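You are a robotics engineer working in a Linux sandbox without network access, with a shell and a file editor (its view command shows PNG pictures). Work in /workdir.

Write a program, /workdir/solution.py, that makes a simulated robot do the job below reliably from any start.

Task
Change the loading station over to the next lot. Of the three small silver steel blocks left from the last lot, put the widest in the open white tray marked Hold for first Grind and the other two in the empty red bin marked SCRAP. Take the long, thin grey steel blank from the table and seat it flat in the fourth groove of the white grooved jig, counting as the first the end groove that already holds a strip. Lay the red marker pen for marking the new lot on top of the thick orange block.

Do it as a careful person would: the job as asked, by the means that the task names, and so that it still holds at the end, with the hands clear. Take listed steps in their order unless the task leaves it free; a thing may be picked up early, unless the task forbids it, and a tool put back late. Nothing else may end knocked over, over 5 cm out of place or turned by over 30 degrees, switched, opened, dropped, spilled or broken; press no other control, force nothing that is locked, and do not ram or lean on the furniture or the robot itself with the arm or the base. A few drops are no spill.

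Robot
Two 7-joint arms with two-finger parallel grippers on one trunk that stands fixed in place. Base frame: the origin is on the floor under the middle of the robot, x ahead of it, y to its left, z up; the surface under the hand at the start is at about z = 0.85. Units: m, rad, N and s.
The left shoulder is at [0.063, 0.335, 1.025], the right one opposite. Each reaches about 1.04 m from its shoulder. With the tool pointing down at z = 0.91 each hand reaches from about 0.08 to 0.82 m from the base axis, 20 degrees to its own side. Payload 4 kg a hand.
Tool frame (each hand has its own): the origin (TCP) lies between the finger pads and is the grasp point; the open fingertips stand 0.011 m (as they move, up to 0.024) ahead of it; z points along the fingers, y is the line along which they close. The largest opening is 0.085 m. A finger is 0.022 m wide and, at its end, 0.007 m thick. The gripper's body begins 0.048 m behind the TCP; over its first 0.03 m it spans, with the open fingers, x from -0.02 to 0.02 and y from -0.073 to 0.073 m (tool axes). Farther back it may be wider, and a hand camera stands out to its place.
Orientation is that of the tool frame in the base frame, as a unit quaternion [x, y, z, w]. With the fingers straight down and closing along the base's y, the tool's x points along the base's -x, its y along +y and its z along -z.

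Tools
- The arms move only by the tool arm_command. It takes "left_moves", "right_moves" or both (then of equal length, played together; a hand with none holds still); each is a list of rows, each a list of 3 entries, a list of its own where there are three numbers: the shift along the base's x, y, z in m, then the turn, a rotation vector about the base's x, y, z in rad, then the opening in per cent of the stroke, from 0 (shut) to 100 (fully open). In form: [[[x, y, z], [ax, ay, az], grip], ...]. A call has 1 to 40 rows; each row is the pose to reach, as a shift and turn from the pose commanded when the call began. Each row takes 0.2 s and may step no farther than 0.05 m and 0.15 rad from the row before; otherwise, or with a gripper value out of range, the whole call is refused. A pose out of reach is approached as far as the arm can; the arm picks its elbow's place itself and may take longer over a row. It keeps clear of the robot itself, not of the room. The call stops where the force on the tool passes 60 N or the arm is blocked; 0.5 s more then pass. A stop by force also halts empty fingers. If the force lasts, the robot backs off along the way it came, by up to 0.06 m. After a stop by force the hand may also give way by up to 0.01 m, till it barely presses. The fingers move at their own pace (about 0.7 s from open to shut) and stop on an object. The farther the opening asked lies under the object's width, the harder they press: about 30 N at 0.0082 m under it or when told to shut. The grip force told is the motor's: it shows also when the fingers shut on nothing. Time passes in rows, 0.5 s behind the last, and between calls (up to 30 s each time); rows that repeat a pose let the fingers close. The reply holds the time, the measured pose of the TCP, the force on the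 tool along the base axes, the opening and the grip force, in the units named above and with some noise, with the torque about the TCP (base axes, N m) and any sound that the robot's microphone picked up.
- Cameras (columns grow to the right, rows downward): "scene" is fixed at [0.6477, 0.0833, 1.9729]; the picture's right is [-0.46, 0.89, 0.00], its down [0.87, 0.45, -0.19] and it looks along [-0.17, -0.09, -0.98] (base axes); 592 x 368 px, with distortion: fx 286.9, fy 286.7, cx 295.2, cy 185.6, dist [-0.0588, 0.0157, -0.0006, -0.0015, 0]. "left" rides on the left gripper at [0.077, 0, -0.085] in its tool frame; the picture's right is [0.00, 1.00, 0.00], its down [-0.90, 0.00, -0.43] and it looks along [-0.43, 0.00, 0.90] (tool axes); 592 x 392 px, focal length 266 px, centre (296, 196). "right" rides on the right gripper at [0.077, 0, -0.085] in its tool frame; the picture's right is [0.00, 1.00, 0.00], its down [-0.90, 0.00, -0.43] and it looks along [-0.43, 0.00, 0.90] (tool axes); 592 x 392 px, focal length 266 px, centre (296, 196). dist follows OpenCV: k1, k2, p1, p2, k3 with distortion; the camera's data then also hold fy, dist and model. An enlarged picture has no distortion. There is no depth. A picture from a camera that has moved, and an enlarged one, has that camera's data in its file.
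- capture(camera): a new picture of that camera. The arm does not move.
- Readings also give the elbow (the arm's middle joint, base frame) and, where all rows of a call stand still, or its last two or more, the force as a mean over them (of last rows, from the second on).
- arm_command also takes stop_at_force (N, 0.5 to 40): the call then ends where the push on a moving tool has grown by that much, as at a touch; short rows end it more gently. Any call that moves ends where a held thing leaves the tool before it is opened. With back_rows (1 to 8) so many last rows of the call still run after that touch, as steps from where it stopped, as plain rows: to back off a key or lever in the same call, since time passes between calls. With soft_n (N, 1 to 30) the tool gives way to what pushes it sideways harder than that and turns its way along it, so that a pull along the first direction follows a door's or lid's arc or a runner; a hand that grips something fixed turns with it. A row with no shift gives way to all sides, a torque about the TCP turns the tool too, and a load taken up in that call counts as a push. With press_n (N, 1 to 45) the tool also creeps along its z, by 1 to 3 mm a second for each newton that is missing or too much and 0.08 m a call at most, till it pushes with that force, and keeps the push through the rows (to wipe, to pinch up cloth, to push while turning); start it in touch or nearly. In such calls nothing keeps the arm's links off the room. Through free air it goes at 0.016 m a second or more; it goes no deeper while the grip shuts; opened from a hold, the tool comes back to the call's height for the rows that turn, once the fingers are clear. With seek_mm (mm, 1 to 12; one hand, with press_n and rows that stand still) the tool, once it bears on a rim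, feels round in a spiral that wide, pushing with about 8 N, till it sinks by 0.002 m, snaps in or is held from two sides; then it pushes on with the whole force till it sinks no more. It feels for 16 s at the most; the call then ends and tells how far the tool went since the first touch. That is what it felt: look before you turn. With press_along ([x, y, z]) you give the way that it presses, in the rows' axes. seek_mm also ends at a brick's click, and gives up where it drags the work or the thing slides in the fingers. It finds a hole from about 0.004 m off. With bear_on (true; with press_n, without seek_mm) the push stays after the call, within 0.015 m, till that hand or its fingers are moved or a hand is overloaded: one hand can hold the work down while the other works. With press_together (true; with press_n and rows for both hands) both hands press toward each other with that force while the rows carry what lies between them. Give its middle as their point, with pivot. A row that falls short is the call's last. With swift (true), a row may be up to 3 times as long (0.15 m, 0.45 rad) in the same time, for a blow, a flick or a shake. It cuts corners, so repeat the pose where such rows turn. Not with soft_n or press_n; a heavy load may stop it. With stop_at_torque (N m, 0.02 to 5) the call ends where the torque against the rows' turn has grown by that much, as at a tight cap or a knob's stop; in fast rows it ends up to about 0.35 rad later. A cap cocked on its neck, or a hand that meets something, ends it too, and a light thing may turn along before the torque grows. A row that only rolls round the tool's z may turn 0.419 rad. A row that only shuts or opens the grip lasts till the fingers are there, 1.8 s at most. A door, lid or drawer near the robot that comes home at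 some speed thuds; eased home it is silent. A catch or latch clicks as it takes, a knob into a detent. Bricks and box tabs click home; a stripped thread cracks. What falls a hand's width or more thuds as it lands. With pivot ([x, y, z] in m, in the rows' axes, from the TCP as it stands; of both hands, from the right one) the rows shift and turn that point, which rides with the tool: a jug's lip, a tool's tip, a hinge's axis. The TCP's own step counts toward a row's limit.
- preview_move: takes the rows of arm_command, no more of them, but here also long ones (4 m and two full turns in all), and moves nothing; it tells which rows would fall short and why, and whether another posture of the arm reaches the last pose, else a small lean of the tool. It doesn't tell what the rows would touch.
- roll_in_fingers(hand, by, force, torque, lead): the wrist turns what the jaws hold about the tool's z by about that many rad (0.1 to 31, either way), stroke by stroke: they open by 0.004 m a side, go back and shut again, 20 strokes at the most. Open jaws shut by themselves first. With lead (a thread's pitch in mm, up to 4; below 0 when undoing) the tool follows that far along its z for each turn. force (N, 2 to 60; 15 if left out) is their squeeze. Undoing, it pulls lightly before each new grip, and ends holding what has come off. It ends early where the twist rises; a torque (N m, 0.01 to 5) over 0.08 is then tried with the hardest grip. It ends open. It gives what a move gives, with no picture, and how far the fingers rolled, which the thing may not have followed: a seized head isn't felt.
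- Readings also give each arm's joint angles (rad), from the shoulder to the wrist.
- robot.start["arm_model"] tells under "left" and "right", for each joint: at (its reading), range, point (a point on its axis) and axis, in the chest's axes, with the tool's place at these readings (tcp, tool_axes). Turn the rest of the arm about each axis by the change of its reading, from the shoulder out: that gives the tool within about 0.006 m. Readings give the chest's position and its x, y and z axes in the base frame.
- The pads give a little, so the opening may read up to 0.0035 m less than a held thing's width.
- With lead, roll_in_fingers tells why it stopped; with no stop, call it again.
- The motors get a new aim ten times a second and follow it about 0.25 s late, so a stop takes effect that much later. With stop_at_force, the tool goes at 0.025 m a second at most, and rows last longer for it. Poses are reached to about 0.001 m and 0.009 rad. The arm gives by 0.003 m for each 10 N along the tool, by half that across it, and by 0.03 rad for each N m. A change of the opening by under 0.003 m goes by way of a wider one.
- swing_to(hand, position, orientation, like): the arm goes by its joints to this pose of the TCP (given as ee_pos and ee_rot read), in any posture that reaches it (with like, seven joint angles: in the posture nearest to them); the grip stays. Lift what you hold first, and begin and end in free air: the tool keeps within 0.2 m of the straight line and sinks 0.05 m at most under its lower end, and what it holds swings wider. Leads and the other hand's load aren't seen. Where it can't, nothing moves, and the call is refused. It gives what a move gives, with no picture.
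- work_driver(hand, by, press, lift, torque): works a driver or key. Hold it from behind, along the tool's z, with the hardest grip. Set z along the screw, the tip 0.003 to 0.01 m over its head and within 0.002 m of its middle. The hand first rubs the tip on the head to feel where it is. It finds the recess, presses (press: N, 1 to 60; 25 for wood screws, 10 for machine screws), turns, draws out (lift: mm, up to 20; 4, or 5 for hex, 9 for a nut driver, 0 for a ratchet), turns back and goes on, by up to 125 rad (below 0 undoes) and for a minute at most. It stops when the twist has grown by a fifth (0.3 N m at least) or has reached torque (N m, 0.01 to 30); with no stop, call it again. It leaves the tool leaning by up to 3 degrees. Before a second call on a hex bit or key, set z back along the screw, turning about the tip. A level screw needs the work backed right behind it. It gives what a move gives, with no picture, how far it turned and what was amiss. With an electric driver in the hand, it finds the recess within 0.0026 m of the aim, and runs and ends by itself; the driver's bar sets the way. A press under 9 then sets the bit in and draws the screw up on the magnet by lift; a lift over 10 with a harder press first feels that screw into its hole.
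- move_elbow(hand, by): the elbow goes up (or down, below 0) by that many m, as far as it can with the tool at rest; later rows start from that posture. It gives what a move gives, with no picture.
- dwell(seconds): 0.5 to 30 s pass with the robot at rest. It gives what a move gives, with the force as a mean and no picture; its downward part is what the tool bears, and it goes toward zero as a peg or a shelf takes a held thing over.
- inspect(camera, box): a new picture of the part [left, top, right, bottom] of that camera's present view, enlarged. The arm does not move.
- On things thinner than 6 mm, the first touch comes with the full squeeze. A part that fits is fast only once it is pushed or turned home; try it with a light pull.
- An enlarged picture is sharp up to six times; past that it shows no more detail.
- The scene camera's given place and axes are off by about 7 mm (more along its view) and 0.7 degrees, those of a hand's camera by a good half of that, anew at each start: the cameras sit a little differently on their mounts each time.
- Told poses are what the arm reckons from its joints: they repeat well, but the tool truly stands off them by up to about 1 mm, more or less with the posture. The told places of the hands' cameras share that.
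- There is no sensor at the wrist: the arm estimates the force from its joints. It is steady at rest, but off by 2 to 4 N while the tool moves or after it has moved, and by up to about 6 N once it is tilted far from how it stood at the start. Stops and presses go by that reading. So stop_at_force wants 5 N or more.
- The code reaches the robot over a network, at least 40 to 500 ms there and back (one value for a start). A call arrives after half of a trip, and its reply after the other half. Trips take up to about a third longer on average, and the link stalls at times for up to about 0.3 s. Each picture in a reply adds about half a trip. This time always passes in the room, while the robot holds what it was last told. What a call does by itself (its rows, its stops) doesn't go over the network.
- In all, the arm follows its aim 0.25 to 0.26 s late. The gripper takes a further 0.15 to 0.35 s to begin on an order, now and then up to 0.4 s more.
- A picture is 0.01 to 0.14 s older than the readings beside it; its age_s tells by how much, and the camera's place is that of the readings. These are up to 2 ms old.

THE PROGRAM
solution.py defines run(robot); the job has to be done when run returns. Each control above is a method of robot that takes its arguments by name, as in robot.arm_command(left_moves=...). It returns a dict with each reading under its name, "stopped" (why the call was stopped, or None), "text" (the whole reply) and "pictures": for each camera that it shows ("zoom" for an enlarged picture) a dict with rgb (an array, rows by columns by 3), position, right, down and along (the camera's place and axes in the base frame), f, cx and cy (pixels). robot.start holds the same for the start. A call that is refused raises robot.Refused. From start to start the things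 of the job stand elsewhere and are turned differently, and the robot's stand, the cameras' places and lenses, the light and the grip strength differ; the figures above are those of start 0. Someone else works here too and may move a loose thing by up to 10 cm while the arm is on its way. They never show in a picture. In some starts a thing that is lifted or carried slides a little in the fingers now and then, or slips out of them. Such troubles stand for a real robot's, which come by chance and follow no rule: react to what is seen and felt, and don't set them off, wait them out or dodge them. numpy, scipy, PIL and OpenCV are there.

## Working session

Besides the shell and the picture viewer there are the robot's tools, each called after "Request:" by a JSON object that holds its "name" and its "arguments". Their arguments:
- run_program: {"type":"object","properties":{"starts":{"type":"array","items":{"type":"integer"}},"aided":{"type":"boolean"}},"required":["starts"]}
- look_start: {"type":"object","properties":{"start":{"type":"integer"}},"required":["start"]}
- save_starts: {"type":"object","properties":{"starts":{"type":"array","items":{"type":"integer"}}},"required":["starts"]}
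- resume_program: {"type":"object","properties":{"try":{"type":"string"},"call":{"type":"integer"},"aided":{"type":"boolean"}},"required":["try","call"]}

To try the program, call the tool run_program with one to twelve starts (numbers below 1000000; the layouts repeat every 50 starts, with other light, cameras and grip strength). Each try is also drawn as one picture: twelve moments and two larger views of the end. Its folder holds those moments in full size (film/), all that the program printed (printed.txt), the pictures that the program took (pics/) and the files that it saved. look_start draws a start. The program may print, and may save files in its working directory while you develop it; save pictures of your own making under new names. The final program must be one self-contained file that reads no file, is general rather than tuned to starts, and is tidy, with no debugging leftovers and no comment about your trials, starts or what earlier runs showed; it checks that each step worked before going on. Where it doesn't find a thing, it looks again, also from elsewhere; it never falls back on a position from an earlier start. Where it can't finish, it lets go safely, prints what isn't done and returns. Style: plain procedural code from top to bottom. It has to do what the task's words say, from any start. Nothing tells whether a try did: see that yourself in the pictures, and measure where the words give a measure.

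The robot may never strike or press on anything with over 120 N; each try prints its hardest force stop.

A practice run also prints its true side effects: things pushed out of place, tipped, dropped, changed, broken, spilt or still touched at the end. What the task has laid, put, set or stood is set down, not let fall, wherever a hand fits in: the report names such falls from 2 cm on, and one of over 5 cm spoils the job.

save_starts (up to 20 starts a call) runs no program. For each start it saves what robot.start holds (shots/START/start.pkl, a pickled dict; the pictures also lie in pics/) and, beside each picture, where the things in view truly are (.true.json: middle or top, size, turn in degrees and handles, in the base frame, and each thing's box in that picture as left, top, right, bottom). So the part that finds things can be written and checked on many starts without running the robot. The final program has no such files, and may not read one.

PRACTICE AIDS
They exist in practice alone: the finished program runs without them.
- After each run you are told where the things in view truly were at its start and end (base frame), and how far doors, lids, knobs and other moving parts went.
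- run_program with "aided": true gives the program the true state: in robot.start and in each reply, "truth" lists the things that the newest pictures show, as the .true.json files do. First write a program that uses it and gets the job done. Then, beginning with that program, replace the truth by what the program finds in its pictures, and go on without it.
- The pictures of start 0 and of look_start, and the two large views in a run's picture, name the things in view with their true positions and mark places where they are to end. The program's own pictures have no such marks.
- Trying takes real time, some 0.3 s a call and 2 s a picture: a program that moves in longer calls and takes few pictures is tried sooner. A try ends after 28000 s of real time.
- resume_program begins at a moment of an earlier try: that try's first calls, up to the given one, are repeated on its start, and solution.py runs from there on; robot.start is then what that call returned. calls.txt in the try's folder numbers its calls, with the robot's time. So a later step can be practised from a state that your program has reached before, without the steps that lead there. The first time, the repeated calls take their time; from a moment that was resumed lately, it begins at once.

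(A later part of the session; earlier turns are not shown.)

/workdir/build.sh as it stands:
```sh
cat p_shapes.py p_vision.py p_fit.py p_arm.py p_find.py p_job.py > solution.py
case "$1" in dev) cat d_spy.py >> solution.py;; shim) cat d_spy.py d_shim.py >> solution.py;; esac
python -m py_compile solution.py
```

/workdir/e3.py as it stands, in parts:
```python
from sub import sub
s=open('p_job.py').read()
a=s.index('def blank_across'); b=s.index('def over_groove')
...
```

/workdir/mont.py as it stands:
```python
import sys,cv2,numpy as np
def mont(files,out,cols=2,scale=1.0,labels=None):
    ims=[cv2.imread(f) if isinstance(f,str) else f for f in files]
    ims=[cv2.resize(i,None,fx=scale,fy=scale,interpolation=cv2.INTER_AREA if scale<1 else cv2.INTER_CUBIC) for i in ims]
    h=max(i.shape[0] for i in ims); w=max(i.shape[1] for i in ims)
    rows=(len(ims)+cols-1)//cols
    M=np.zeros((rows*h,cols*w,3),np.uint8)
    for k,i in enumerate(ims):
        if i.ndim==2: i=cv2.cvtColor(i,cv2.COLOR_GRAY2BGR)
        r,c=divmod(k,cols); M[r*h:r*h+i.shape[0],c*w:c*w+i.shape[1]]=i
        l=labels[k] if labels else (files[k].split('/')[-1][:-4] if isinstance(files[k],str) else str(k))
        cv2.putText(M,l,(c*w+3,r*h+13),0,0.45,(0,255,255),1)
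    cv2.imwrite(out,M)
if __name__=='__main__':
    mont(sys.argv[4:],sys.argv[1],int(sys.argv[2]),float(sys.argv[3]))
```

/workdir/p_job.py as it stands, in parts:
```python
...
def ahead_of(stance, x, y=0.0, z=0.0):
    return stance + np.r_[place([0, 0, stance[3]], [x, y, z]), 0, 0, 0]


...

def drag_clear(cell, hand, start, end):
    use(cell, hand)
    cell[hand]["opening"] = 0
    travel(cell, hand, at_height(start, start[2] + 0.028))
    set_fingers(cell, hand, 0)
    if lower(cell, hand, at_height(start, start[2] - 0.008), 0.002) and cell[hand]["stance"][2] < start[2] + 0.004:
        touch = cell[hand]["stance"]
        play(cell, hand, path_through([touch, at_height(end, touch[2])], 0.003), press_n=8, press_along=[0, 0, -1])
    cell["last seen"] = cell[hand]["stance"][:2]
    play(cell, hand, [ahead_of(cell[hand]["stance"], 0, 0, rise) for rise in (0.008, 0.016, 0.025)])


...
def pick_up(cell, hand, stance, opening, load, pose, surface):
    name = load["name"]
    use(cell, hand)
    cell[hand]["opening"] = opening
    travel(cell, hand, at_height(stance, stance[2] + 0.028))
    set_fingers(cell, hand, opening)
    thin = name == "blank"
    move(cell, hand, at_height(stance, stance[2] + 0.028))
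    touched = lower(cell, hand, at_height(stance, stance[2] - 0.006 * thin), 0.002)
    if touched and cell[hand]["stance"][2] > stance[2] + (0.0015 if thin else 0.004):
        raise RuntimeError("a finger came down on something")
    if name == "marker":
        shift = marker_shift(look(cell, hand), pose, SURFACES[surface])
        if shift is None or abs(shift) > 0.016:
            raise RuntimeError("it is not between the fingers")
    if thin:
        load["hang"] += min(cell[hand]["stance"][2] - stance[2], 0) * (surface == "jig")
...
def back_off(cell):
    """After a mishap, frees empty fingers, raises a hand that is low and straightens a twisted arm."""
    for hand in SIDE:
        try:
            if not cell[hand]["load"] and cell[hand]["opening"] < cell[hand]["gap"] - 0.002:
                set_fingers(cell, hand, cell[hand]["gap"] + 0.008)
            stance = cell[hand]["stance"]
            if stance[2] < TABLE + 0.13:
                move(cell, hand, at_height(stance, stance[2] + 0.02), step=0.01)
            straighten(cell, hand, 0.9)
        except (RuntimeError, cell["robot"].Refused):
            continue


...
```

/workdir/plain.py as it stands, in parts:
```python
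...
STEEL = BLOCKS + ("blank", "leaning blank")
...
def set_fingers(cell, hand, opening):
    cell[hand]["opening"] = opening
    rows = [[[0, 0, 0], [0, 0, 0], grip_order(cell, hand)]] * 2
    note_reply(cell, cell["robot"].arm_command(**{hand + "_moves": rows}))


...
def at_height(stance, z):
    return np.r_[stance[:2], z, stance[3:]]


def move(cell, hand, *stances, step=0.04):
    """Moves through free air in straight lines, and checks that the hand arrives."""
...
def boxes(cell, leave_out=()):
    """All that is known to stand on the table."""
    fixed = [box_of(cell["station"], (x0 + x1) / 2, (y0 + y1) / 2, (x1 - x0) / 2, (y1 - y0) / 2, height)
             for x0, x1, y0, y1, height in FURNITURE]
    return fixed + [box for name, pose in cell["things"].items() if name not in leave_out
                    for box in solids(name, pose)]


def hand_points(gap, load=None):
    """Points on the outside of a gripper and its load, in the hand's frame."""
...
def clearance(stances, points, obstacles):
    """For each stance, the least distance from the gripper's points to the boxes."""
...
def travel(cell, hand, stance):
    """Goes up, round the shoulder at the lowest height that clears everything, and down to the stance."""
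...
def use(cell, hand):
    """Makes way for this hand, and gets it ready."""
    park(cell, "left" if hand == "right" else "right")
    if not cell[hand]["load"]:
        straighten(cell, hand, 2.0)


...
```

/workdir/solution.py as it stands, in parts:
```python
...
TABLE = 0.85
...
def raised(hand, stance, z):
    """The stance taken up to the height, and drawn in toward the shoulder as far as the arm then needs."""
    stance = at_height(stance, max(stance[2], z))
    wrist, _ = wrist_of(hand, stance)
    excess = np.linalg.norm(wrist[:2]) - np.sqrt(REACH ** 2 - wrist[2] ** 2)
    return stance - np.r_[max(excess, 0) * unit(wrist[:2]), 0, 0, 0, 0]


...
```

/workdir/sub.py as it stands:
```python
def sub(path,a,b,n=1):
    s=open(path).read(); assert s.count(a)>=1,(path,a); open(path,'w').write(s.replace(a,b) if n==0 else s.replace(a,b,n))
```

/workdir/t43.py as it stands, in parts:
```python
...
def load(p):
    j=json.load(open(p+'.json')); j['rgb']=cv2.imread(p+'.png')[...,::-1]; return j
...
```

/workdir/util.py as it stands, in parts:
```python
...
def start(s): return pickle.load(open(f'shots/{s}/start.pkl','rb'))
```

```bash
cd /workdir; grep -n "" runs/063_start43/say.txt | sed -n '/slipped/,$p' | cut -c1-210 | head -130; cat shows.py
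```

```text
178:   TROUBLE RuntimeError('it slipped out of the fingers')
179:#127 298.1 r move/back_off/back_off 2r g0 [0.525, -0.0507, 0.9764] F [-0.6, -1.0, -0.4] gap 0.0 24.8 j [0.3, 0.6, -0.4, 1.2, 0.2, 1.3, -0.7] 
180:#128 301.6 r move/travel/go_over 14r g100 [0.5097, -0.0287, 1.034] F [1.1, -1.1, -0.9] gap 0.0851 0.1 j [0.6, 0.6, 0.0, 1.1, -0.0, 1.5, -2.2] 
181:   MOVED marker [ 0.352  0.062 -2.618] [ 0.471 -0.017  2.915]
182:#129 PIC 36 right look_closely:['orange block']
183:   seen ['orange block'] on table 0.2s: 0.95 orange block [0.509, -0.058, 0.0] err 0.3,0.8mm 0.0deg | 0.43 orange block [0.58, -0.058, 0.008] err 71.2,0.9mm 0.4deg
184:#130 310.2 r move/travel/go_over 38r g100 [0.525, -0.0504, 1.0536] F [0.6, 0.2, 1.1] gap 0.0851 0.0 j [0.1, 0.8, -1.0, 1.0, 0.6, 1.6, 2.2] 
185:#131 PIC 37 right find:['marker']
186:   seen ['marker'] on table 0.9s: 0.67 marker [0.471, -0.007, 3.053] err 2.0,-9.3mm 7.9deg | 0.51 marker [0.412, -0.06, 1.562] err 47.9,55.3mm -77.5deg | 0.48 marker [0.669, -0.151, 5.879] err -222.8,86.2mm
187:   seen ['marker'] on jig 1.2s: 0.54 marker [0.519, -0.276, 3.138] err -105.4,241.8mm 12.8deg | 0.49 marker [0.491, -0.151, 4.551] err -50.1,126.1mm -86.2deg | 0.42 marker [0.573, -0.157, 4.995] err -131.0,
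188:   seen ['marker'] on orange block 1.2s: 
189:   seen ['marker'] on tray 1.3s: 
190:   seen ['marker'] on bin 1.3s: 0.42 marker [0.677, -0.168, 3.052] err -234.3,101.4mm 7.8deg
191:#132 317.6 r move/travel/go_over 4r g100 [0.4708, -0.0078, 0.9923] F [2.0, -0.1, 1.8] gap 0.0851 0.0 j [0.2, 0.7, -1.0, 1.3, 0.6, 1.4, 1.9] 
192:#133 PIC 38 right look_closely:['marker']
193:   seen ['marker'] on table 0.4s: 0.81 marker [0.471, -0.015, 2.926] err 0.2,-1.7mm 0.6deg | 0.54 marker [0.401, -0.073, 4.57] err 55.3,69.8mm -85.2deg | 0.51 marker [0.516, -0.02, 6.181] err -44.4,-7.6mm 7
194:   TAKE marker table [ 0.471 -0.015  2.926] true [ 4.710e-01 -1.700e-02  2.915e+00  8.470e-01  8.730e-01  1.080e+02]
195:#134 320.4 r move/travel/drag_clear 4r g0 [0.4314, -0.0066, 0.9237] F [-1.8, -1.1, 8.9] gap 0.0 19.6 j [0.2, 0.8, -1.0, 1.5, 0.6, 1.2, 1.7] 
196:#135 321.4 r take/take/do_step 2r g0 [0.4314, -0.0066, 0.9237] F [-1.9, -1.1, 8.9] gap 0.0 20.0 j [0.2, 0.8, -1.0, 1.5, 0.6, 1.2, 1.7] 
197:#136 322.6 r <genexpr>/lower/drag_clear 20r g0 [0.4314, -0.0068, 0.9237] F [-1.6, -0.7, 1.2] gap 0.0 19.9 j [0.2, 0.8, -1.0, 1.5, 0.6, 1.2, 1.7] ['stopped in row 3 (right hand): the force on the tool change
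198:#137 323.4 r drag_clear/take/take 3r g0 [0.4315, -0.0064, 0.924] F [-0.9, -3.7, 2.4] gap 0.0 23.1 j [0.2, 0.8, -1.0, 1.5, 0.6, 1.2, 1.7] ['stopped in row 2 (right hand): the held thing left the tool; the co
199:#138 327.0 r move/travel/go_over 13r g100 [0.5096, -0.0886, 1.0337] F [0.1, 1.1, -1.3] gap 0.0847 0.1 j [0.1, 0.6, -0.7, 1.2, 0.4, 1.4, 0.8] 
200:   MOVED marker [ 0.471 -0.017  2.915] [ 0.474 -0.007  2.758]
201:   MOVED orange block [ 0.509 -0.059  0.   ] [ 0.51  -0.048 -0.07 ]
202:#139 PIC 39 right look_closely:['orange block']
203:   seen ['orange block'] on table 0.2s: 0.80 orange block [0.51, -0.046, 3.068] err -0.4,1.9mm -0.2deg
204:#140 330.8 r move/travel/go_over 14r g100 [0.431, -0.0065, 1.0538] F [-0.7, -1.4, -0.6] gap 0.0847 0.0 j [0.2, 0.6, -1.1, 1.2, 0.6, 1.6, 2.0] 
205:#141 PIC 40 right find:['marker']
206:   seen ['marker'] on table 1.2s: 0.62 marker [0.476, 0.004, 2.998] err 2.3,-10.5mm 13.8deg | 0.55 marker [0.409, -0.041, 1.384] err 47.6,55.8mm -78.7deg | 0.47 marker [0.397, 0.027, 5.865] err 84.0,-3.1mm 
207:   seen ['marker'] on jig 1.1s: 0.51 marker [0.488, -0.148, 4.527] err -65.7,125.3mm -78.6deg | 0.51 marker [0.489, -0.229, 1.783] err -97.5,200.5mm -55.8deg | 0.38 marker [0.545, -0.213, 5.795] err -142.6,
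208:   seen ['marker'] on orange block 1.1s: 
209:   seen ['marker'] on tray 1.1s: 
210:   seen ['marker'] on bin 1.1s: 
211:#142 337.7 r move/travel/go_over 2r g100 [0.476, 0.0045, 0.9917] F [0.2, -1.4, 0.3] gap 0.0847 0.0 j [0.2, 0.8, -1.0, 1.2, 0.6, 1.5, 1.9] 
212:#143 PIC 41 right look_closely:['marker']
213:   seen ['marker'] on table 0.4s: 0.64 marker [0.476, 0.002, 2.907] err 1.3,-9.1mm 8.6deg | 0.55 marker [0.41, -0.043, 1.335] err 45.8,57.0mm -81.5deg | 0.47 marker [0.4, 0.034, 5.744] err 84.0,-10.2mm -8.9
214:#144 344.1 r move/travel/go_over 26r g100 [0.4765, 0.0014, 0.9922] F [2.1, -0.7, 1.2] gap 0.0847 0.1 j [0.5, 0.6, -0.2, 1.2, 0.1, 1.3, -1.0] 
215:#145 PIC 42 right look_closely:['marker']
216:   seen ['marker'] on table 0.5s: 0.67 marker [0.473, 0.004, 2.911] err 5.3,-9.9mm 8.8deg | 0.55 marker [0.392, 0.03, 5.853] err 89.7,-3.6mm -2.7deg | 0.46 marker [0.514, -0.005, 5.995] err -35.9,-16.6mm 5.
217:   TAKE marker table [0.473 0.004 2.911] true [ 4.740e-01 -7.000e-03  2.758e+00  8.470e-01  8.730e-01  1.080e+02]
218:#146 346.8 r move/travel/drag_clear 4r g0 [0.4332, 0.0121, 0.9232] F [1.1, -0.1, -1.3] gap 0.0046 0.1 j [0.6, 0.6, -0.2, 1.5, 0.1, 1.1, -1.1] ['stops so far: 1, the hardest at 60 N', 'stopped in row 4 (righ
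219:   TROUBLE RuntimeError('the right hand did not get through: stopped in row 4 (right hand): the force on the tool passed its limit at 60 N (the readings are from after the stop); the commanded pose is now t
220:#147 348.2 r back_off/do_step/do_step 2r g15 [0.4329, 0.0121, 0.9238] F [0.8, -1.6, 0.2] gap 0.0123 0.0 j [0.6, 0.6, -0.2, 1.5, 0.1, 1.1, -1.1] ['stops so far: 1, the hardest at 60 N']
221:#148 349.1 r move/back_off/back_off 2r g15 [0.4327, 0.0117, 0.9432] F [-0.3, -0.7, -0.5] gap 0.0123 0.1 j [0.6, 0.6, -0.2, 1.4, 0.1, 1.1, -1.1] ['stops so far: 1, the hardest at 60 N']
222:#149 352.3 r move/travel/go_over 12r g100 [0.5122, -0.0157, 1.0337] F [-1.2, -1.9, 1.9] gap 0.0851 0.1 j [0.7, 0.6, 0.1, 1.1, -0.1, 1.5, -2.2] ['stops so far: 1, the hardest at 60 N']
223:#150 PIC 43 right look_closely:['orange block']
224:   seen ['orange block'] on table 0.2s: 0.93 orange block [0.51, -0.048, 3.076] err -0.2,1.1mm 0.2deg | 0.43 orange block [0.58, -0.052, 3.08] err 70.1,1.5mm 0.5deg
225:#151 357.9 r move/travel/park 19r g100 [0.3801, -0.6492, 1.0843] F [-0.9, -0.6, -1.4] gap 0.0851 0.1 j [-0.5, 0.3, 0.4, 1.3, -0.1, 1.5, -0.7] ['stops so far: 1, the hardest at 60 N']
226:#152 362.6 l move/travel/go_over 19r g100 [0.4731, 0.0039, 1.0541] F [-1.8, -1.2, -0.6] gap 0.0851 0.1 j [0.6, 0.5, -0.2, 1.1, 0.1, 1.5, 2.4] ['stops so far: 1, the hardest at 60 N']
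227:#153 PIC 44 left find:['marker']
228:   seen ['marker'] on table 1.1s: 0.64 marker [0.476, -0.0, 2.864] err 0.2,-7.1mm 6.1deg | 0.59 marker [0.409, -0.043, 1.382] err 46.6,58.0mm -78.8deg | 0.46 marker [0.515, -0.011, 5.993] err -39.5,-11.4mm 
229:   seen ['marker'] on jig 1.1s: 0.59 marker [0.487, -0.15, 4.594] err -65.4,128.3mm -74.8deg | 0.49 marker [0.571, -0.184, 5.165] err -156.3,128.2mm -42.1deg | 0.49 marker [0.573, -0.238, 1.32] err -177.8,1
230:   seen ['marker'] on orange block 1.1s: 
231:   seen ['marker'] on tray 1.1s: 
232:   seen ['marker'] on bin 1.1s: 0.47 marker [0.611, -0.231, 4.976] err -211.1,156.1mm -52.9deg
233:#154 373.6 l move/travel/park 19r g100 [0.3803, 0.6493, 1.0837] F [0.1, -0.9, -1.5] gap 0.0851 0.1 j [-0.6, 0.3, 0.4, 1.3, -0.1, 1.5, 2.5] ['stops so far: 1, the hardest at 60 N']
234:#155 378.8 r move/travel/go_over 19r g100 [0.476, -0.0021, 0.9918] F [0.8, -0.6, -0.8] gap 0.0851 0.1 j [0.6, 0.6, -0.2, 1.3, 0.1, 1.3, -1.0] ['stops so far: 1, the hardest at 60 N']
235:#156 PIC 45 right look_closely:['marker']
236:   seen ['marker'] on table 0.6s: 0.68 marker [0.473, 0.007, 2.947] err 5.9,-12.8mm 10.8deg | 0.55 marker [0.391, 0.028, 5.895] err 89.8,-1.7mm -0.2deg | 0.47 marker [0.513, -0.005, 6.048] err -35.2,-15.9mm
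237:   TAKE marker table [0.473 0.007 2.947] true [ 4.740e-01 -7.000e-03  2.758e+00  8.470e-01  8.730e-01  1.080e+02]
238:#157 381.9 r move/travel/drag_clear 3r g0 [0.4745, 0.0068, 0.9234] F [1.9, -2.2, 5.8] gap 0.0 20.1 j [0.6, 0.6, -0.2, 1.4, 0.1, 1.1, -1.0] ['stops so far: 1, the hardest at 60 N']
239:#158 382.9 r take/take/do_step 2r g0 [0.4745, 0.0068, 0.9234] F [1.4, -2.0, 5.2] gap 0.0 20.3 j [0.6, 0.6, -0.2, 1.4, 0.1, 1.1, -1.0] ['stops so far: 1, the hardest at 60 N']
240:#159 384.2 r <genexpr>/lower/drag_clear 20r g0 [0.4745, 0.0066, 0.9234] F [0.8, -1.4, 1.2] gap 0.0 17.6 j [0.6, 0.6, -0.2, 1.4, 0.1, 1.1, -1.0] ['stops so far: 1, the hardest at 60 N', 'stopped in row 3 (ri
241:#160 386.1 r drag_clear/take/take 3r g0 [0.474, 0.0079, 0.9479] F [0.2, -2.3, 1.3] gap 0.0 17.6 j [0.6, 0.6, -0.2, 1.3, 0.1, 1.2, -1.0] ['stops so far: 1, the hardest at 60 N']
242:#161 389.4 r move/travel/go_over 12r g100 [0.5113, -0.0183, 1.0343] F [-0.2, -0.3, -0.6] gap 0.0847 0.1 j [0.7, 0.6, 0.2, 1.1, -0.1, 1.5, -2.2] ['stops so far: 1, the hardest at 60 N']
243:   MOVED marker [ 0.474 -0.007  2.758] [0.488 0.021 2.688]
244:   MOVED orange block [ 0.51  -0.049 -0.07 ] [ 0.51  -0.037 -0.192]
245:#162 PIC 46 right look_closely:['orange block']
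246:   seen ['orange block'] on table 0.2s: 0.92 orange block [0.511, -0.035, 2.955] err 0.2,2.0mm 0.3deg | 0.36 orange block [0.584, -0.048, 2.964] err 74.7,3.2mm 0.8deg
247:#163 394.7 r move/travel/park 18r g100 [0.3816, -0.649, 1.0845] F [0.0, -1.5, 0.5] gap 0.0847 0.0 j [-0.5, 0.3, 0.4, 1.3, -0.1, 1.5, -0.7] ['stops so far: 1, the hardest at 60 N']
248:#164 399.9 l move/travel/go_over 19r g100 [0.4748, 0.0081, 1.0536] F [0.3, 0.2, -0.7] gap 0.0851 0.1 j [0.5, 0.5, -0.2, 1.1, 0.1, 1.5, 2.4] ['stops so far: 1, the hardest at 60 N']
249:#165 PIC 47 left find:['marker']
250:   seen ['marker'] on table 1.2s: 0.66 marker [0.488, 0.022, 2.729] err 0.2,-0.7mm 2.4deg | 0.48 marker [0.411, 0.057, 5.848] err 85.2,1.9mm 1.1deg | 0.47 marker [0.529, -0.003, 5.805] err -47.2,3.2mm -1.4d
251:   seen ['marker'] on jig 1.2s: 0.56 marker [0.512, -0.243, 3.142] err -137.5,226.5mm 26.0deg | 0.52 marker [0.572, -0.191, 5.0] err -168.7,153.7mm -47.5deg | 0.49 marker [0.568, -0.23, 1.251] err -181.6,19
252:   seen ['marker'] on orange block 1.3s: 
253:   seen ['marker'] on tray 1.3s: 0.64 marker [0.62, 0.233, 4.483] err -25.4,-248.0mm -77.1deg
254:   seen ['marker'] on bin 1.3s: 0.44 marker [0.612, -0.226, 4.994] err -219.5,168.2mm -47.9deg | 0.37 marker [0.627, -0.182, 4.718] err -213.6,121.5mm -63.7deg
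255:#166 410.4 l move/travel/park 19r g100 [0.3793, 0.6497, 1.0844] F [-0.4, -0.3, -1.8] gap 0.0851 0.1 j [-0.6, 0.3, 0.3, 1.3, -0.1, 1.5, 2.5] ['stops so far: 1, the hardest at 60 N']
256:#167 414.8 r move/travel/go_over 19r g100 [0.4878, 0.022, 0.9918] F [1.1, -2.1, 0.0] gap 0.0847 0.0 j [0.6, 0.6, -0.1, 1.1, 0.1, 1.4, -1.1] ['stops so far: 1, the hardest at 60 N']
257:#168 PIC 48 right look_closely:['marker']
258:   seen ['marker'] on table 0.7s: 0.87 marker [0.483, 0.024, 2.677] err 5.4,-0.4mm -0.6deg | 0.59 marker [0.525, 0.003, 5.819] err -41.7,0.2mm -0.6deg | 0.58 marker [0.407, 0.061, 5.831] err 90.4,-0.5mm 0.1
259:   TAKE marker table [0.483 0.024 2.677] true [4.880e-01 2.100e-02 2.688e+00 8.440e-01 8.720e-01 5.400e+01]
260:#169 417.8 r move/travel/drag_clear 5r g0 [0.4829, 0.023, 0.92] F [-1.0, -1.9, 1.2] gap 0.0 23.6 j [0.6, 0.7, -0.2, 1.3, 0.1, 1.2, -0.7] ['stops so far: 1, the hardest at 60 N']
261:#170 419.5 r take/take/do_step 2r g0 [0.482, 0.023, 0.9191] F [0.4, -0.9, 1.3] gap 0.0 23.4 j [0.6, 0.7, -0.2, 1.3, 0.1, 1.2, -0.7] ['stops so far: 1, the hardest at 60 N']
262:#171 423.7 r <genexpr>/lower/drag_clear 18r g0 [0.4841, 0.0238, 0.8907] F [0.4, -0.9, 1.4] gap 0.0 23.0 j [0.6, 0.7, -0.2, 1.3, 0.1, 1.1, -0.7] ['stops so far: 1, the hardest at 60 N', 'stopped in row 18 (r
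263:#172 427.7 r drag_clear/take/take 17r g0 [0.48, 0.0735, 0.8757] F [0.2, 0.8, 0.3] gap 0.0 22.8 j [0.7, 0.8, -0.2, 1.2, 0.1, 1.1, -0.8] ['stops so far: 1, the hardest at 60 N']
264:#173 428.8 r drag_clear/take/take 3r g0 [0.4796, 0.0733, 0.9012] F [1.8, -0.9, -0.1] gap 0.0 22.9 j [0.7, 0.8, -0.2, 1.2, 0.1, 1.2, -0.8] ['stops so far: 1, the hardest at 60 N']
265:#174 432.3 r move/travel/go_over 13r g100 [0.5053, -0.0643, 1.0336] F [1.3, -0.1, -0.1] gap 0.0851 0.1 j [0.3, 0.6, -0.5, 1.2, 0.3, 1.4, 0.6] ['stops so far: 1, the hardest at 60 N']
266:   MOVED marker [0.488 0.021 2.688] [0.48  0.036 2.705]
267:#175 PIC 49 right look_closely:['orange block']
268:   seen ['orange block'] on table 0.2s: 0.88 orange block [0.51, -0.036, 2.954] err 0.1,1.3mm 0.2deg | 0.41 orange block [0.578, 0.01, 1.407] err 58.1,59.5mm -88.4deg
269:#176 436.7 r move/travel/park 17r g100 [0.3791, -0.6507, 1.0836] F [0.4, 0.7, -1.3] gap 0.0851 0.0 j [-1.0, 0.4, -0.4, 1.3, 0.1, 1.5, 2.1] ['stops so far: 1, the hardest at 60 N']
270:#177 440.5 l move/travel/go_over 16r g100 [0.48, 0.0734, 1.0542] F [0.8, -0.1, -1.7] gap 0.0851 0.1 j [0.4, 0.5, -0.2, 1.2, 0.1, 1.4, 2.5] ['stops so far: 1, the hardest at 60 N']
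271:#178 PIC 50 left find:['marker']
272:   seen ['marker'] on table 1.1s: 0.90 marker [0.48, 0.036, 2.706] err -0.5,0.3mm 0.0deg | 0.59 marker [0.403, 0.071, 5.852] err 84.3,0.6mm 0.3deg | 0.49 marker [0.4, -0.076, 4.566] err 24.8,135.5mm -73.4de
273:   seen ['marker'] on jig 1.1s: 0.57 marker [0.509, -0.173, 3.141] err -114.1,177.0mm 24.9deg | 0.54 marker [0.56, -0.173, -0.002] err -160.5,155.7mm 24.9deg | 0.48 marker [0.565, -0.141, 5.036] err -152.4,
274:   seen ['marker'] on orange block 1.2s: 
275:   seen ['marker'] on tray 1.2s: 
276:   seen ['marker'] on bin 1.2s: 
277:#179 450.6 l move/travel/park 16r g100 [0.3804, 0.6486, 1.0841] F [-1.1, 0.4, -0.9] gap 0.0851 0.0 j [-0.6, 0.3, 0.3, 1.3, -0.1, 1.5, 2.5] ['stops so far: 1, the hardest at 60 N']
278:#180 455.1 r move/travel/go_over 19r g100 [0.4802, 0.0359, 0.992] F [-0.4, -0.8, 1.3] gap 0.0851 0.1 j [0.4, 0.7, -0.7, 1.1, 0.5, 1.4, 1.7] ['stops so far: 1, the hardest at 60 N']
279:#181 PIC 51 right look_closely:['marker']
280:   seen ['marker'] on table 0.5s: 0.93 marker [0.481, 0.038, 2.709] err -0.0,-2.7mm 0.2deg | 0.68 marker [0.405, 0.074, 5.849] err 84.0,-2.4mm 0.1deg | 0.58 marker [0.516, 0.019, 5.761] err -39.5,0.4mm -4.9
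281:   TAKE marker table [0.481 0.038 2.709] true [4.800e-01 3.600e-02 2.705e+00 8.460e-01 8.710e-01 1.620e+02]
282:#182 457.9 r move/travel/drag_clear 3r g0 [0.4815, 0.0376, 0.9202] F [0.2, 0.1, 0.6] gap 0.0 22.7 j [0.4, 0.8, -0.7, 1.3, 0.5, 1.3, 1.7] ['stops so far: 1, the hardest at 60 N']
283:#183 458.9 r take/take/do_step 2r g0 [0.4815, 0.0377, 0.9204] F [0.8, 0.8, 0.7] gap 0.0 22.5 j [0.4, 0.8, -0.7, 1.3, 0.5, 1.3, 1.7] ['stops so far: 1, the hardest at 60 N']
284:#184 463.2 r <genexpr>/lower/drag_clear 19r g0 [0.482, 0.039, 0.8906] F [-1.0, -1.6, 1.3] gap 0.0 22.9 j [0.4, 0.8, -0.7, 1.3, 0.5, 1.2, 1.6] ['stops so far: 1, the hardest at 60 N', 'stopped in row 19 (rig
285:#185 467.3 r drag_clear/take/take 17r g0 [0.52, 0.0662, 0.8737] F [-4.6, -3.6, 8.3] gap 0.0 22.9 j [0.4, 0.9, -0.6, 1.1, 0.5, 1.3, 1.7] ['stops so far: 1, the hardest at 60 N']
286:#186 468.4 r drag_clear/take/take 3r g0 [0.5209, 0.0667, 0.8946] F [0.5, -1.3, -0.1] gap 0.0 23.2 j [0.4, 0.9, -0.7, 1.1, 0.5, 1.3, 1.7] ['stops so far: 1, the hardest at 60 N']
287:#187 472.1 r move/travel/go_over 14r g100 [0.5048, -0.0655, 1.034] F [-0.3, -1.0, -2.3] gap 0.0847 0.1 j [0.3, 0.5, -0.4, 1.2, 0.2, 1.4, 0.7] ['stops so far: 1, the hardest at 60 N']
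288:   MOVED marker [0.48  0.036 2.705] [0.489 0.04  2.688]
289:   MOVED orange block [ 0.51  -0.037 -0.192] [ 0.511 -0.031 -0.244]
290:#188 PIC 52 right look_closely:['orange block']
291:   seen ['orange block'] on table 0.2s: 0.85 orange block [0.511, -0.029, 2.902] err -0.4,1.6mm 0.3deg | 0.42 orange block [0.583, 0.012, 1.334] err 59.1,59.4mm -89.6deg | 0.25 orange block [0.57, -0.042, 1
292:#189 476.6 r move/travel/park 17r g100 [0.3796, -0.6501, 1.0835] F [0.2, 0.7, -0.7] gap 0.0847 0.0 j [-0.9, 0.3, -0.2, 1.3, 0.1, 1.5, 2.1] ['stops so far: 1, the hardest at 60 N']
293:#190 481.4 l move/travel/go_over 17r g100 [0.5194, 0.0688, 1.0536] F [-0.6, -1.5, -0.8] gap 0.0851 0.1 j [0.4, 0.6, -0.2, 1.1, 0.1, 1.5, 2.5] ['stops so far: 1, the hardest at 60 N']
294:#191 PIC 53 left find:['marker']
295:   seen ['marker'] on table 1.1s: 0.95 marker [0.488, 0.04, 2.693] err 0.8,0.2mm 0.3deg | 0.66 marker [0.421, -0.004, 4.475] err 42.3,69.5mm -77.6deg | 0.66 marker [0.523, 0.023, 5.828] err -37.7,0.1mm -0.1
296:   seen ['marker'] on jig 1.2s: 0.59 marker [0.517, -0.173, 3.136] err -118.7,178.9mm 25.7deg | 0.49 marker [0.569, -0.128, 5.178] err -145.8,116.1mm -37.3deg | 0.48 marker [0.574, -0.175, 1.337] err -171.0
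297:   seen ['marker'] on orange block 1.2s: 
298:   seen ['marker'] on tray 1.2s: 
299:   seen ['marker'] on bin 1.2s: 0.41 marker [0.706, -0.192, 3.369] err -297.0,113.2mm 39.0deg
300:#192 491.9 l move/travel/park 17r g100 [0.3804, 0.6479, 1.0844] F [0.6, 0.2, -0.4] gap 0.0851 0.1 j [-0.6, 0.3, 0.3, 1.3, -0.1, 1.5, 2.5] ['stops so far: 1, the hardest at 60 N']
301:#193 496.5 r move/travel/go_over 20r g100 [0.489, 0.0399, 0.9918] F [0.6, -0.4, 0.8] gap 0.0847 0.2 j [0.4, 0.7, -0.6, 1.1, 0.4, 1.5, 1.7] ['stops so far: 1, the hardest at 60 N']
302:#194 PIC 54 right look_closely:['marker']
303:   seen ['marker'] on table 0.5s: 0.95 marker [0.489, 0.043, 2.696] err 1.5,-2.4mm 0.5deg | 0.67 marker [0.413, 0.079, 5.831] err 85.5,-2.0mm 0.1deg | 0.57 marker [0.422, 0.0, 4.51] err 42.8,65.0mm -75.6deg
304:   TAKE marker table [0.489 0.043 2.696] true [4.890e-01 4.000e-02 2.688e+00 8.450e-01 8.740e-01 1.260e+02]
305:#195 499.2 r move/travel/drag_clear 3r g0 [0.488, 0.043, 0.9201] F [0.0, -1.3, 1.8] gap 0.0 24.3 j [0.4, 0.8, -0.6, 1.2, 0.4, 1.2, 1.7] ['stops so far: 1, the hardest at 60 N']
306:#196 500.1 r take/take/do_step 2r g0 [0.488, 0.043, 0.9202] F [0.1, -0.8, 1.7] gap 0.0 24.3 j [0.4, 0.8, -0.6, 1.2, 0.4, 1.2, 1.7] ['stops so far: 1, the hardest at 60 N']
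307:#197 504.5 r <genexpr>/lower/drag_clear 19r g0 [0.4889, 0.0435, 0.8908] F [-1.1, -0.7, 1.7] gap 0.0 23.9 j [0.4, 0.8, -0.6, 1.2, 0.5, 1.2, 1.7] ['stops so far: 1, the hardest at 60 N', 'stopped in row 19 (r
import sys,pickle,glob
from mont import mont
ims=[];labs=[];C={}
for a in sys.argv[2:]:
    r,ii=a.split(':')
    L=pickle.load(open(glob.glob('runs/'+r+'*/log.pkl')[0],'rb'))
    for i in ii.split(','):
        l=L[int(i)]; ims.append(l['pic']['rgb'][...,::-1].copy()); labs.append(f"{r[4:]} {i} {l['name'][:22]}")
mont(ims,'pics/a.png',3,float(sys.argv[1]),labs)
```

```bash
cd /workdir; sed -n 160,178p runs/063_start43/say.txt | cut -c1-260; python shows.py 1 063_start43:35,36,37,38,39,41
```

```text
   STEP ['blank', 'leaning blank'] done
#113 268.5 r move/travel/park 12r g100 [0.3797, -0.6505, 1.084] F [-0.9, 0.5, 0.1] gap 0.0851 0.1 j [-0.9, 0.3, -0.2, 1.3, 0.0, 1.5, 0.7] 
#114 273.0 l move/travel/go_over 16r g100 [0.3876, 0.0966, 1.0541] F [-0.1, -0.6, -1.4] gap 0.0851 0.0 j [0.4, 0.2, -0.3, 1.6, 0.1, 1.3, 2.5] 
#115 PIC 33 left find:['marker']
   seen ['marker'] on table 1.2s: 0.96 marker [0.351, 0.06, 3.656] err 2.2,1.5mm -0.5deg | 0.39 marker [0.375, -0.143, 0.93] err 82.9,188.7mm 23.3deg | 0.36 marker [0.294, 0.001, 1.005] err 81.3,23.9mm 27.6deg
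#116 279.0 l move/travel/park 16r g100 [0.3796, 0.65, 1.0837] F [0.3, 0.6, -1.1] gap 0.0851 0.1 j [-0.5, 0.3, 0.4, 1.3, -0.1, 1.5, 2.5] 
#117 283.9 r move/travel/go_over 21r g100 [0.3512, 0.0609, 0.9917] F [-0.3, -0.9, 1.1] gap 0.0851 0.0 j [0.6, 0.5, -0.5, 1.4, 0.3, 1.3, -0.6] 
#118 PIC 34 right look_closely:['marker']
   seen ['marker'] on table 0.7s: 0.93 marker [0.353, 0.062, 3.657] err -0.7,0.1mm -0.5deg | 0.63 marker [0.274, 0.019, 0.5] err 88.7,-1.4mm -1.4deg | 0.33 marker [0.271, -0.03, 4.284] err 116.1,39.4mm 35.5deg
   TAKE marker table [0.353 0.062 3.657] true [ 0.352  0.062 -2.618  0.85   0.868  0.   ]
#119 286.1 r move/travel/pick_up 4r g40 [0.3527, 0.061, 0.9043] F [1.2, -1.0, 1.6] gap 0.0339 0.0 j [0.6, 0.6, -0.5, 1.6, 0.3, 1.0, -0.7] 
#120 287.1 r take/take/do_step 2r g40 [0.3527, 0.061, 0.9043] F [1.4, -0.6, 1.8] gap 0.0339 0.0 j [0.6, 0.6, -0.5, 1.6, 0.3, 1.0, -0.7] 
#121 287.8 r move/pick_up/take 1r g40 [0.3532, 0.0625, 0.9043] F [0.9, 1.4, -0.4] gap 0.0339 0.1 j [0.6, 0.6, -0.5, 1.6, 0.3, 1.1, -0.7] 
#122 291.4 r <genexpr>/lower/pick_up 15r g40 [0.3517, 0.0618, 0.8752] F [0.1, -0.4, 1.2] gap 0.0339 0.0 j [0.6, 0.7, -0.5, 1.6, 0.4, 1.0, -0.7] 
#123 PIC 35 right pick_up:
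#124 292.9 r take/take/do_step 2r g0 [0.3519, 0.0621, 0.8756] F [1.7, -2.4, 0.3] gap 0.0164 30.1 j [0.6, 0.7, -0.5, 1.6, 0.4, 1.0, -0.7] 
#125 294.2 r move/pick_up/take 4r g0 [0.3526, 0.0624, 0.9012] F [-0.5, -1.5, -1.5] gap 0.0164 30.0 j [0.6, 0.6, -0.5, 1.6, 0.3, 1.0, -0.7] 
#126 296.9 r move/travel/bring 8r g0 [0.5251, -0.0504, 0.9563] F [-0.9, -1.3, -0.6] gap 0.0 23.9 j [0.3, 0.7, -0.4, 1.3, 0.2, 1.3, -0.7] ['stopped in row 8 (right hand): the held thing left the tool; the comma']
   TROUBLE RuntimeError('it slipped out of the fingers')
```

View /workdir/pics/a.png

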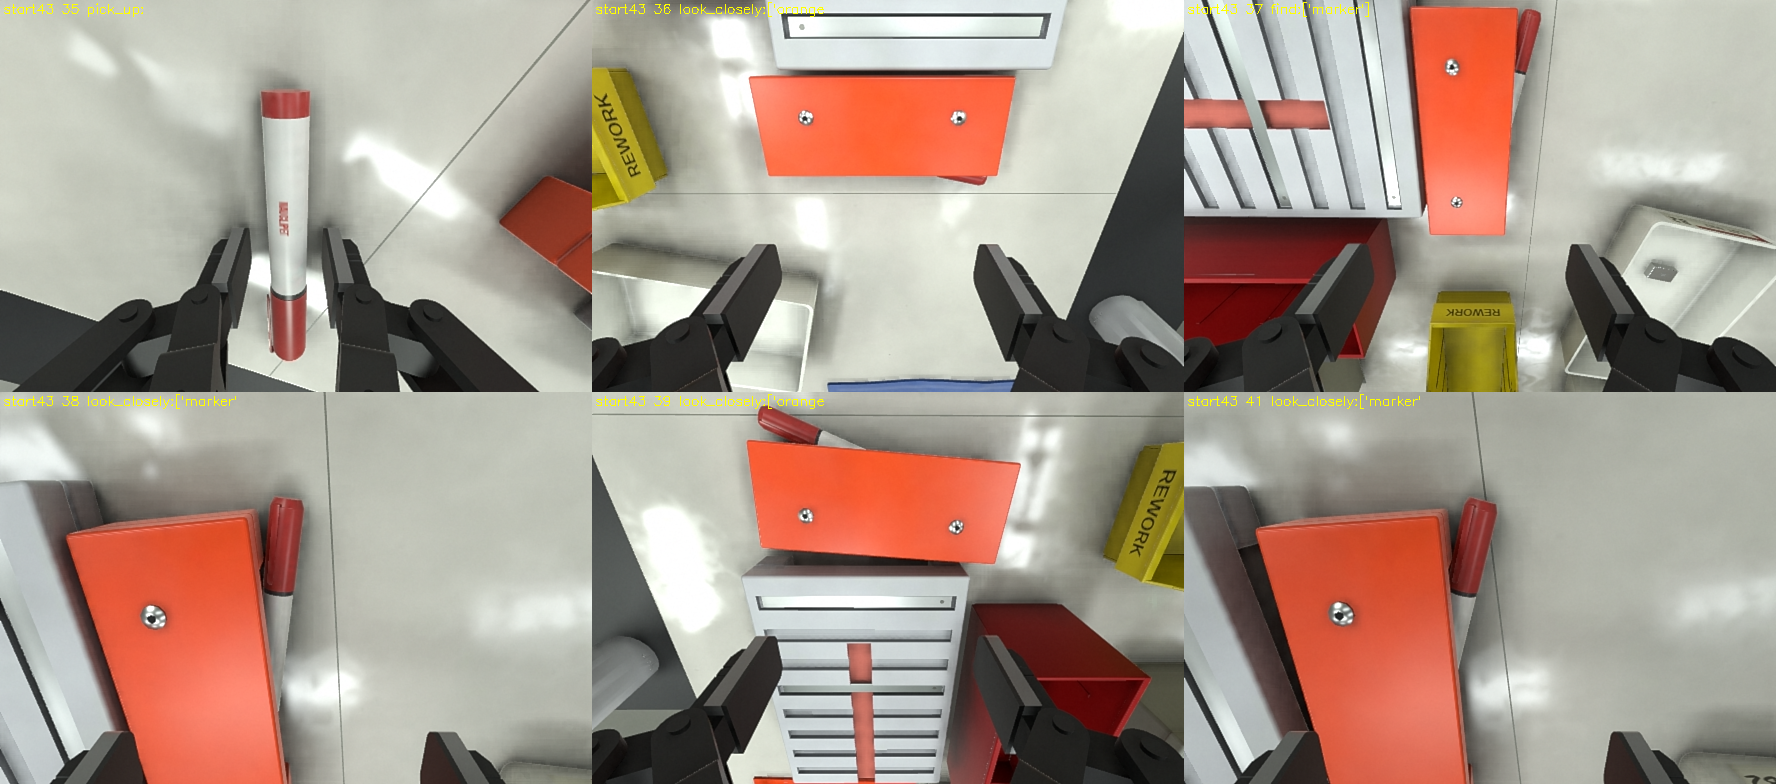

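```bash
cd /workdir; python - <<'E'
from sub import sub
sub('p_job.py','''def drag_clear(cell, hand, start, end):
    use(cell, hand)
    cell[hand]["opening"] = 0
    travel(cell, hand, at_height(start, start[2] + 0.028))
    set_fingers(cell, hand, 0)
''','''def approach(cell, hand, stance, opening):
    """Sets the fingers, and takes them to just above the stance, or above a wall that stands close beside it."""
    use(cell, hand)
    set_fingers(cell, hand, opening)
    above = ahead_of(stance, 0, 0, 0.028)
    if clearance([above], hand_points(opening), boxes(cell, STEEL + ("marker",)))[0] < 0.01:
        above = ahead_of(stance, 0, 0, 0.062)
    travel(cell, hand, above)
    move(cell, hand, above)


def drag_clear(cell, hand, start, end):
    approach(cell, hand, start, 0)
''')
sub('p_job.py','''    name = load["name"]
    use(cell, hand)
    cell[hand]["opening"] = opening
    travel(cell, hand, at_height(stance, stance[2] + 0.028))
    set_fingers(cell, hand, opening)
    thin = name == "blank"
    move(cell, hand, at_height(stance, stance[2] + 0.028))
''','''    name, thin = load["name"], load["name"] == "blank"
    approach(cell, hand, stance, opening)
''')
E
grep -n "opening\"\] = " p_*.py; cat d_tell.py; cat d_spy.py | head -80; sed -n 128,134p runs/063_start43/calls.txt
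```

```text
p_arm.py:78:    cell[hand]["opening"] = opening
p_find.py:74:            cell[hand]["opening"] = opening

_ds=do_step
def do_step(cell,names,*a):
    r=_ds(cell,names,*a); say('   STEP',names,'TROUBLE '+r if r else 'done'); return r
_take=take
def take(cell,hands,name,pose,surface):
    t=TRUE.get(name.replace('leaning ',''))
    say('   TAKE',name,surface,pose.round(3),'true',None if t is None else t.round(3)); return _take(cell,hands,name,pose,surface)


import pickle, sys, time
NAME={'steel blank':'blank','marker pen':'marker','stop block':'orange block','scrap bin':'bin','parts tray':'tray','fourth jig groove':'jig'}
LOG=[]; OUT=open('say.txt','w'); J={}; TRUE={}
def say(*a): print(*a,file=OUT,flush=True)
def truths(truth):
    T={}
    for t in truth or []:
        if t['name']=='fourth jig groove': J['jig']=np.array(t['top'][:2])
    for t in truth or []:
        n=NAME.get(t['name'])
        if t['name']=='gauge block': n='block %d'%({49:5,54:10,64:20}.get(int(round(sum(t['size'])*1000)),0))
        if n=='tray' and 'jig' in J and np.linalg.norm(np.array(t['centre'][:2])-J['jig']-[0.27,0.42])>0.16: continue
        if n: T[n]=np.r_[t.get('centre',t.get('top'))[:2],np.radians(t['yaw']+(90 if n in('bin','jig','orange block') else 0)),t.get('foot_top_z',[0,0]),t.get('tilt',0)]
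    return T
def err(n,p):
    if n not in TRUE: return ''
    d=local(TRUE[n],p)*1000
    return f'err {d[0]:.1f},{d[1]:.1f}mm {np.degrees(wrapped(p[2]-TRUE[n][2],0,np.pi)):.1f}deg'
class Spy:
    def __init__(s,r): s.r=r; s.start=r.start; s.Refused=r.Refused; s.n=0
    def tell(s,r,h,what):
        s.n+=1
        extra=[l[:70] for l in r['text'].split('\n') if not l.startswith(('left','right','chest','clock','truth'))]
        say(f"#{s.n} {r['clock']} {h[0]} {what}",r[h+'_ee_pos'],'F',r[h+'_contact_force'],'gap',r[h+'_finger_gap'],r[h+'_gripper_force'],'j',np.round(r[h+'_joint angles'],1).tolist(),extra or '')
        return r
    def arm_command(s,**k):
        h='left' if 'left_moves' in k else 'right'
        return s.tell(s.r.arm_command(**k),h,f"{sys._getframe(3).f_code.co_name}/{sys._getframe(4).f_code.co_name}/{sys._getframe(5).f_code.co_name} {len(k[h+'_moves'])}r g{k[h+'_moves'][-1][2]:.0f}")
    def swing_to(s,**k): return s.tell(s.r.swing_to(**k),k['hand'],'SWING')
    def dwell(s,**k): s.n+=1; return s.r.dwell(**k)
    def shot(s,r,cam,key):
        s.n+=1; f=sys._getframe(3); f=f.f_back if f.f_code.co_name=="look" else f; f=f.f_back if f.f_code.co_name=="jig_views" else f; cell=J['cell']
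        name=f.f_code.co_name+':'+str(f.f_locals.get('names',f.f_locals.get('target','')))
        T=truths(r.get('truth'))
        for n,p in T.items():
            if n in TRUE and np.linalg.norm(p[:2]-TRUE[n][:2])>0.004 and p[3]<0.8505 and TRUE[n][3]<0.8505: say('   MOVED',n,TRUE[n][:3].round(3),p[:3].round(3))
        TRUE.update(T)
        LOG.append(dict(name=name,cam=cam,pic=r['pictures'][key],true={n:p.copy() for n,p in TRUE.items()},shown=list(T),things={n:p.copy() for n,p in cell['things'].items()},station=cell.get('station'),
            hand={k:(v.copy() if hasattr(v,'copy') else v) for k,v in cell[cam].items()} if cam in cell else None))
        say(f'#{s.n} PIC {len(LOG)-1} {cam} {name}')
        return r
    def capture(s,**k): return s.shot(s.r.capture(**k),k['camera'],k['camera'])
    def inspect(s,**k): return s.shot(s.r.inspect(**k),k['camera'],'zoom')
_run,_note,_seen,_back,_refit,_cal=run,note_reply,seen_near,back_off,refit_jig,calibrate_hand
def note_reply(cell,reply): J['cell']=cell; _note(cell,reply)
def seen_near(cell,view,names,centre,half,surface):
    t=time.process_time(); m=_seen(cell,view,names,centre,half,surface)
    say(f'   seen {names} on {surface} {time.process_time()-t:.1f}s:',' | '.join(f'{s:.2f} {n} {p.round(3).tolist()} {err(n,p)}' for s,n,p in m[:3]))
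    return m
def back_off(cell): say('   TROUBLE',repr(sys.exc_info()[1])); _back(cell)
def refit_jig(cell,view,*a): 
    r=_refit(cell,view,*a); say('   jig',err('jig',cell['things']['jig'])); return r
def calibrate_hand(cell,hand):
    r=_cal(cell,hand); say('   CAL',hand,r,(cell[hand]['mount']*1000).round(1),err('jig',cell['things']['jig'])); return r
def telling(f):
    def g(*a,**k):
        r=f(*a,**k); say('   RESULT' if r or f.__name__=='put_aside' else '   TROUBLE RESULT',f.__name__,r); return r
    return g
STEPS=[(*s[:-1],telling(s[-1])) for s in STEPS]
put_aside=telling(put_aside); still_there=telling(still_there)
_mb=blank_along
def blank_along(sights,load):
    r=_mb(sights,load); stance=sights[-1][1]
    say('   HELD',(r*[1000,1000,57.3]).round(2),'plan',(load['pose']*1000).round(1),'true',(relative(stance[[0,1,3]],TRUE['blank'])*[1000,1000,57.3]).round(2) if 'blank' in TRUE else '')
    return r
_play=play
def play(cell,hand,stances,**o):
    try: return _play(cell,hand,stances,**o)
    finally:
        d=cell[hand]['stance']-stances[-1]
        if 0: say('      miss',(np.r_[local([0,0,stances[-1][3]],d),d[2:]]*1000).round(1))
def run(robot):
    TRUE.update(truths(robot.start.get('truth')))
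    LOG.extend(dict(name='start',cam=c,pic=p,true=dict(TRUE),shown=list(TRUE),things={},hand=None) for c,p in robot.start['pictures'].items())
    try: _run(Spy(robot))
    finally: pickle.dump(LOG,open('log.pkl','wb'))
128 301.6 s arm_command
129 301.7 s capture
130 310.2 s arm_command
131 310.3 s capture
132 317.6 s arm_command
133 317.7 s inspect
134 320.4 s arm_command
```

```bash
cd /workdir; python - <<'E'
from sub import sub
sub('p_job.py','for rise in (0.008, 0.016, 0.025)])','for rise in (0.008, 0.016, 0.03, 0.05)])')
sub('p_job.py','''            stance = cell[hand]["stance"]
            if stance[2] < TABLE + 0.13:
                move(cell, hand, at_height(stance, stance[2] + 0.02), step=0.01)
''','''            if cell[hand]["stance"][2] < TABLE + 0.11:
                move(cell, hand, raised(hand, cell[hand]["stance"], TABLE + 0.12), step=0.012)
''')
E
./build.sh dev; cat d_tell.py >> solution.py; echo 'STEPS[:]=STEPS[4:]' >> solution.py; awk 'length>120' p_*.py
```

```text
(no output)
```

Request:
{"name": "resume_program", "arguments": {"try": "063_start43", "call": 128, "aided": true}}

```text
start 43: the program ran to its end; ended at 540 s after 91 calls; force stops 0; side effects: none; picture: runs/064_start43/film.png
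truly, at the start (base frame, m): gauge block middle [0.342, -0.224, 0.854], turned 179.0 degrees; scrap bin middle [0.66, -0.311, 0.907], turned 0.0 degrees; gauge block middle [0.298, -0.439, 0.854], turned 178.0 degrees; gauge block middle [0.55, 0.1, 0.854], turned 0.0 degrees; parts tray middle [0.733, 0.189, 0.876], turned 167.0 degrees; steel blank middle [0.336, -0.08, 0.851], turned -81.0 degrees; fourth jig groove top [0.486, -0.236, 0.9], turned -90.0 degrees; marker pen middle [0.352, 0.062, 0.859], turned -150.0 degrees; stop block middle [0.509, -0.059, 0.875], turned -90.0 degrees; loading jig middle [0.486, -0.255, 0.878], turned -90.0 degrees; ground strip middle [0.486, -0.129, 0.902], turned 0.0 degrees; plastic guide middle [0.42, -0.543, 0.86], turned -91.0 degrees; plastic spacer middle [0.408, -0.561, 0.86], turned -91.0 degrees; plastic spacer middle [0.418, -0.569, 0.862], turned -94.0 degrees; plastic spacer middle [0.41, -0.569, 0.86], turned -91.0 degrees; plastic spacer middle [0.415, -0.577, 0.86], turned -91.0 degrees
truly, at the end (base frame, m): gauge block middle [0.66, -0.351, 0.858], turned 0.0 degrees; scrap bin middle [0.66, -0.311, 0.907], turned 0.0 degrees; gauge block middle [0.66, -0.311, 0.858], turned 180.0 degrees; gauge block middle [0.694, 0.197, 0.858], turned 77.0 degrees; parts tray middle [0.733, 0.189, 0.876], turned 167.0 degrees; steel blank middle [0.487, -0.236, 0.902], turned 0.0 degrees; fourth jig groove top [0.486, -0.236, 0.9], turned -90.0 degrees; marker pen middle [0.513, -0.052, 0.908], turned 180.0 degrees; stop block middle [0.509, -0.059, 0.875], turned -90.0 degrees; plastic guide middle [0.42, -0.645, 0.86], turned -92.0 degrees; plastic spacer middle [0.406, -0.584, 0.862], turned -94.0 degrees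; plastic spacer middle [0.416, -0.592, 0.86], turned -91.0 degrees; plastic spacer middle [0.407, -0.584, 0.86], turned -91.0 degrees; plastic spacer middle [0.415, -0.577, 0.86], turned -91.0 degrees; plastic spacer middle [0.418, -0.569, 0.862], turned -94.0 degrees; acrylic frame middle [0.418, -0.712, 0.854], turned -92.0 degrees
truly, parts that move: line two start button slides from 0 (shut) to 4 (open) mm: -0 at the start, -0 to -0 on the way, -0 at the end; line two direction switch turns from -45 (shut) to 45 (open) degrees: 0 at the start, 0 to 0 on the way, 0 at the end
```

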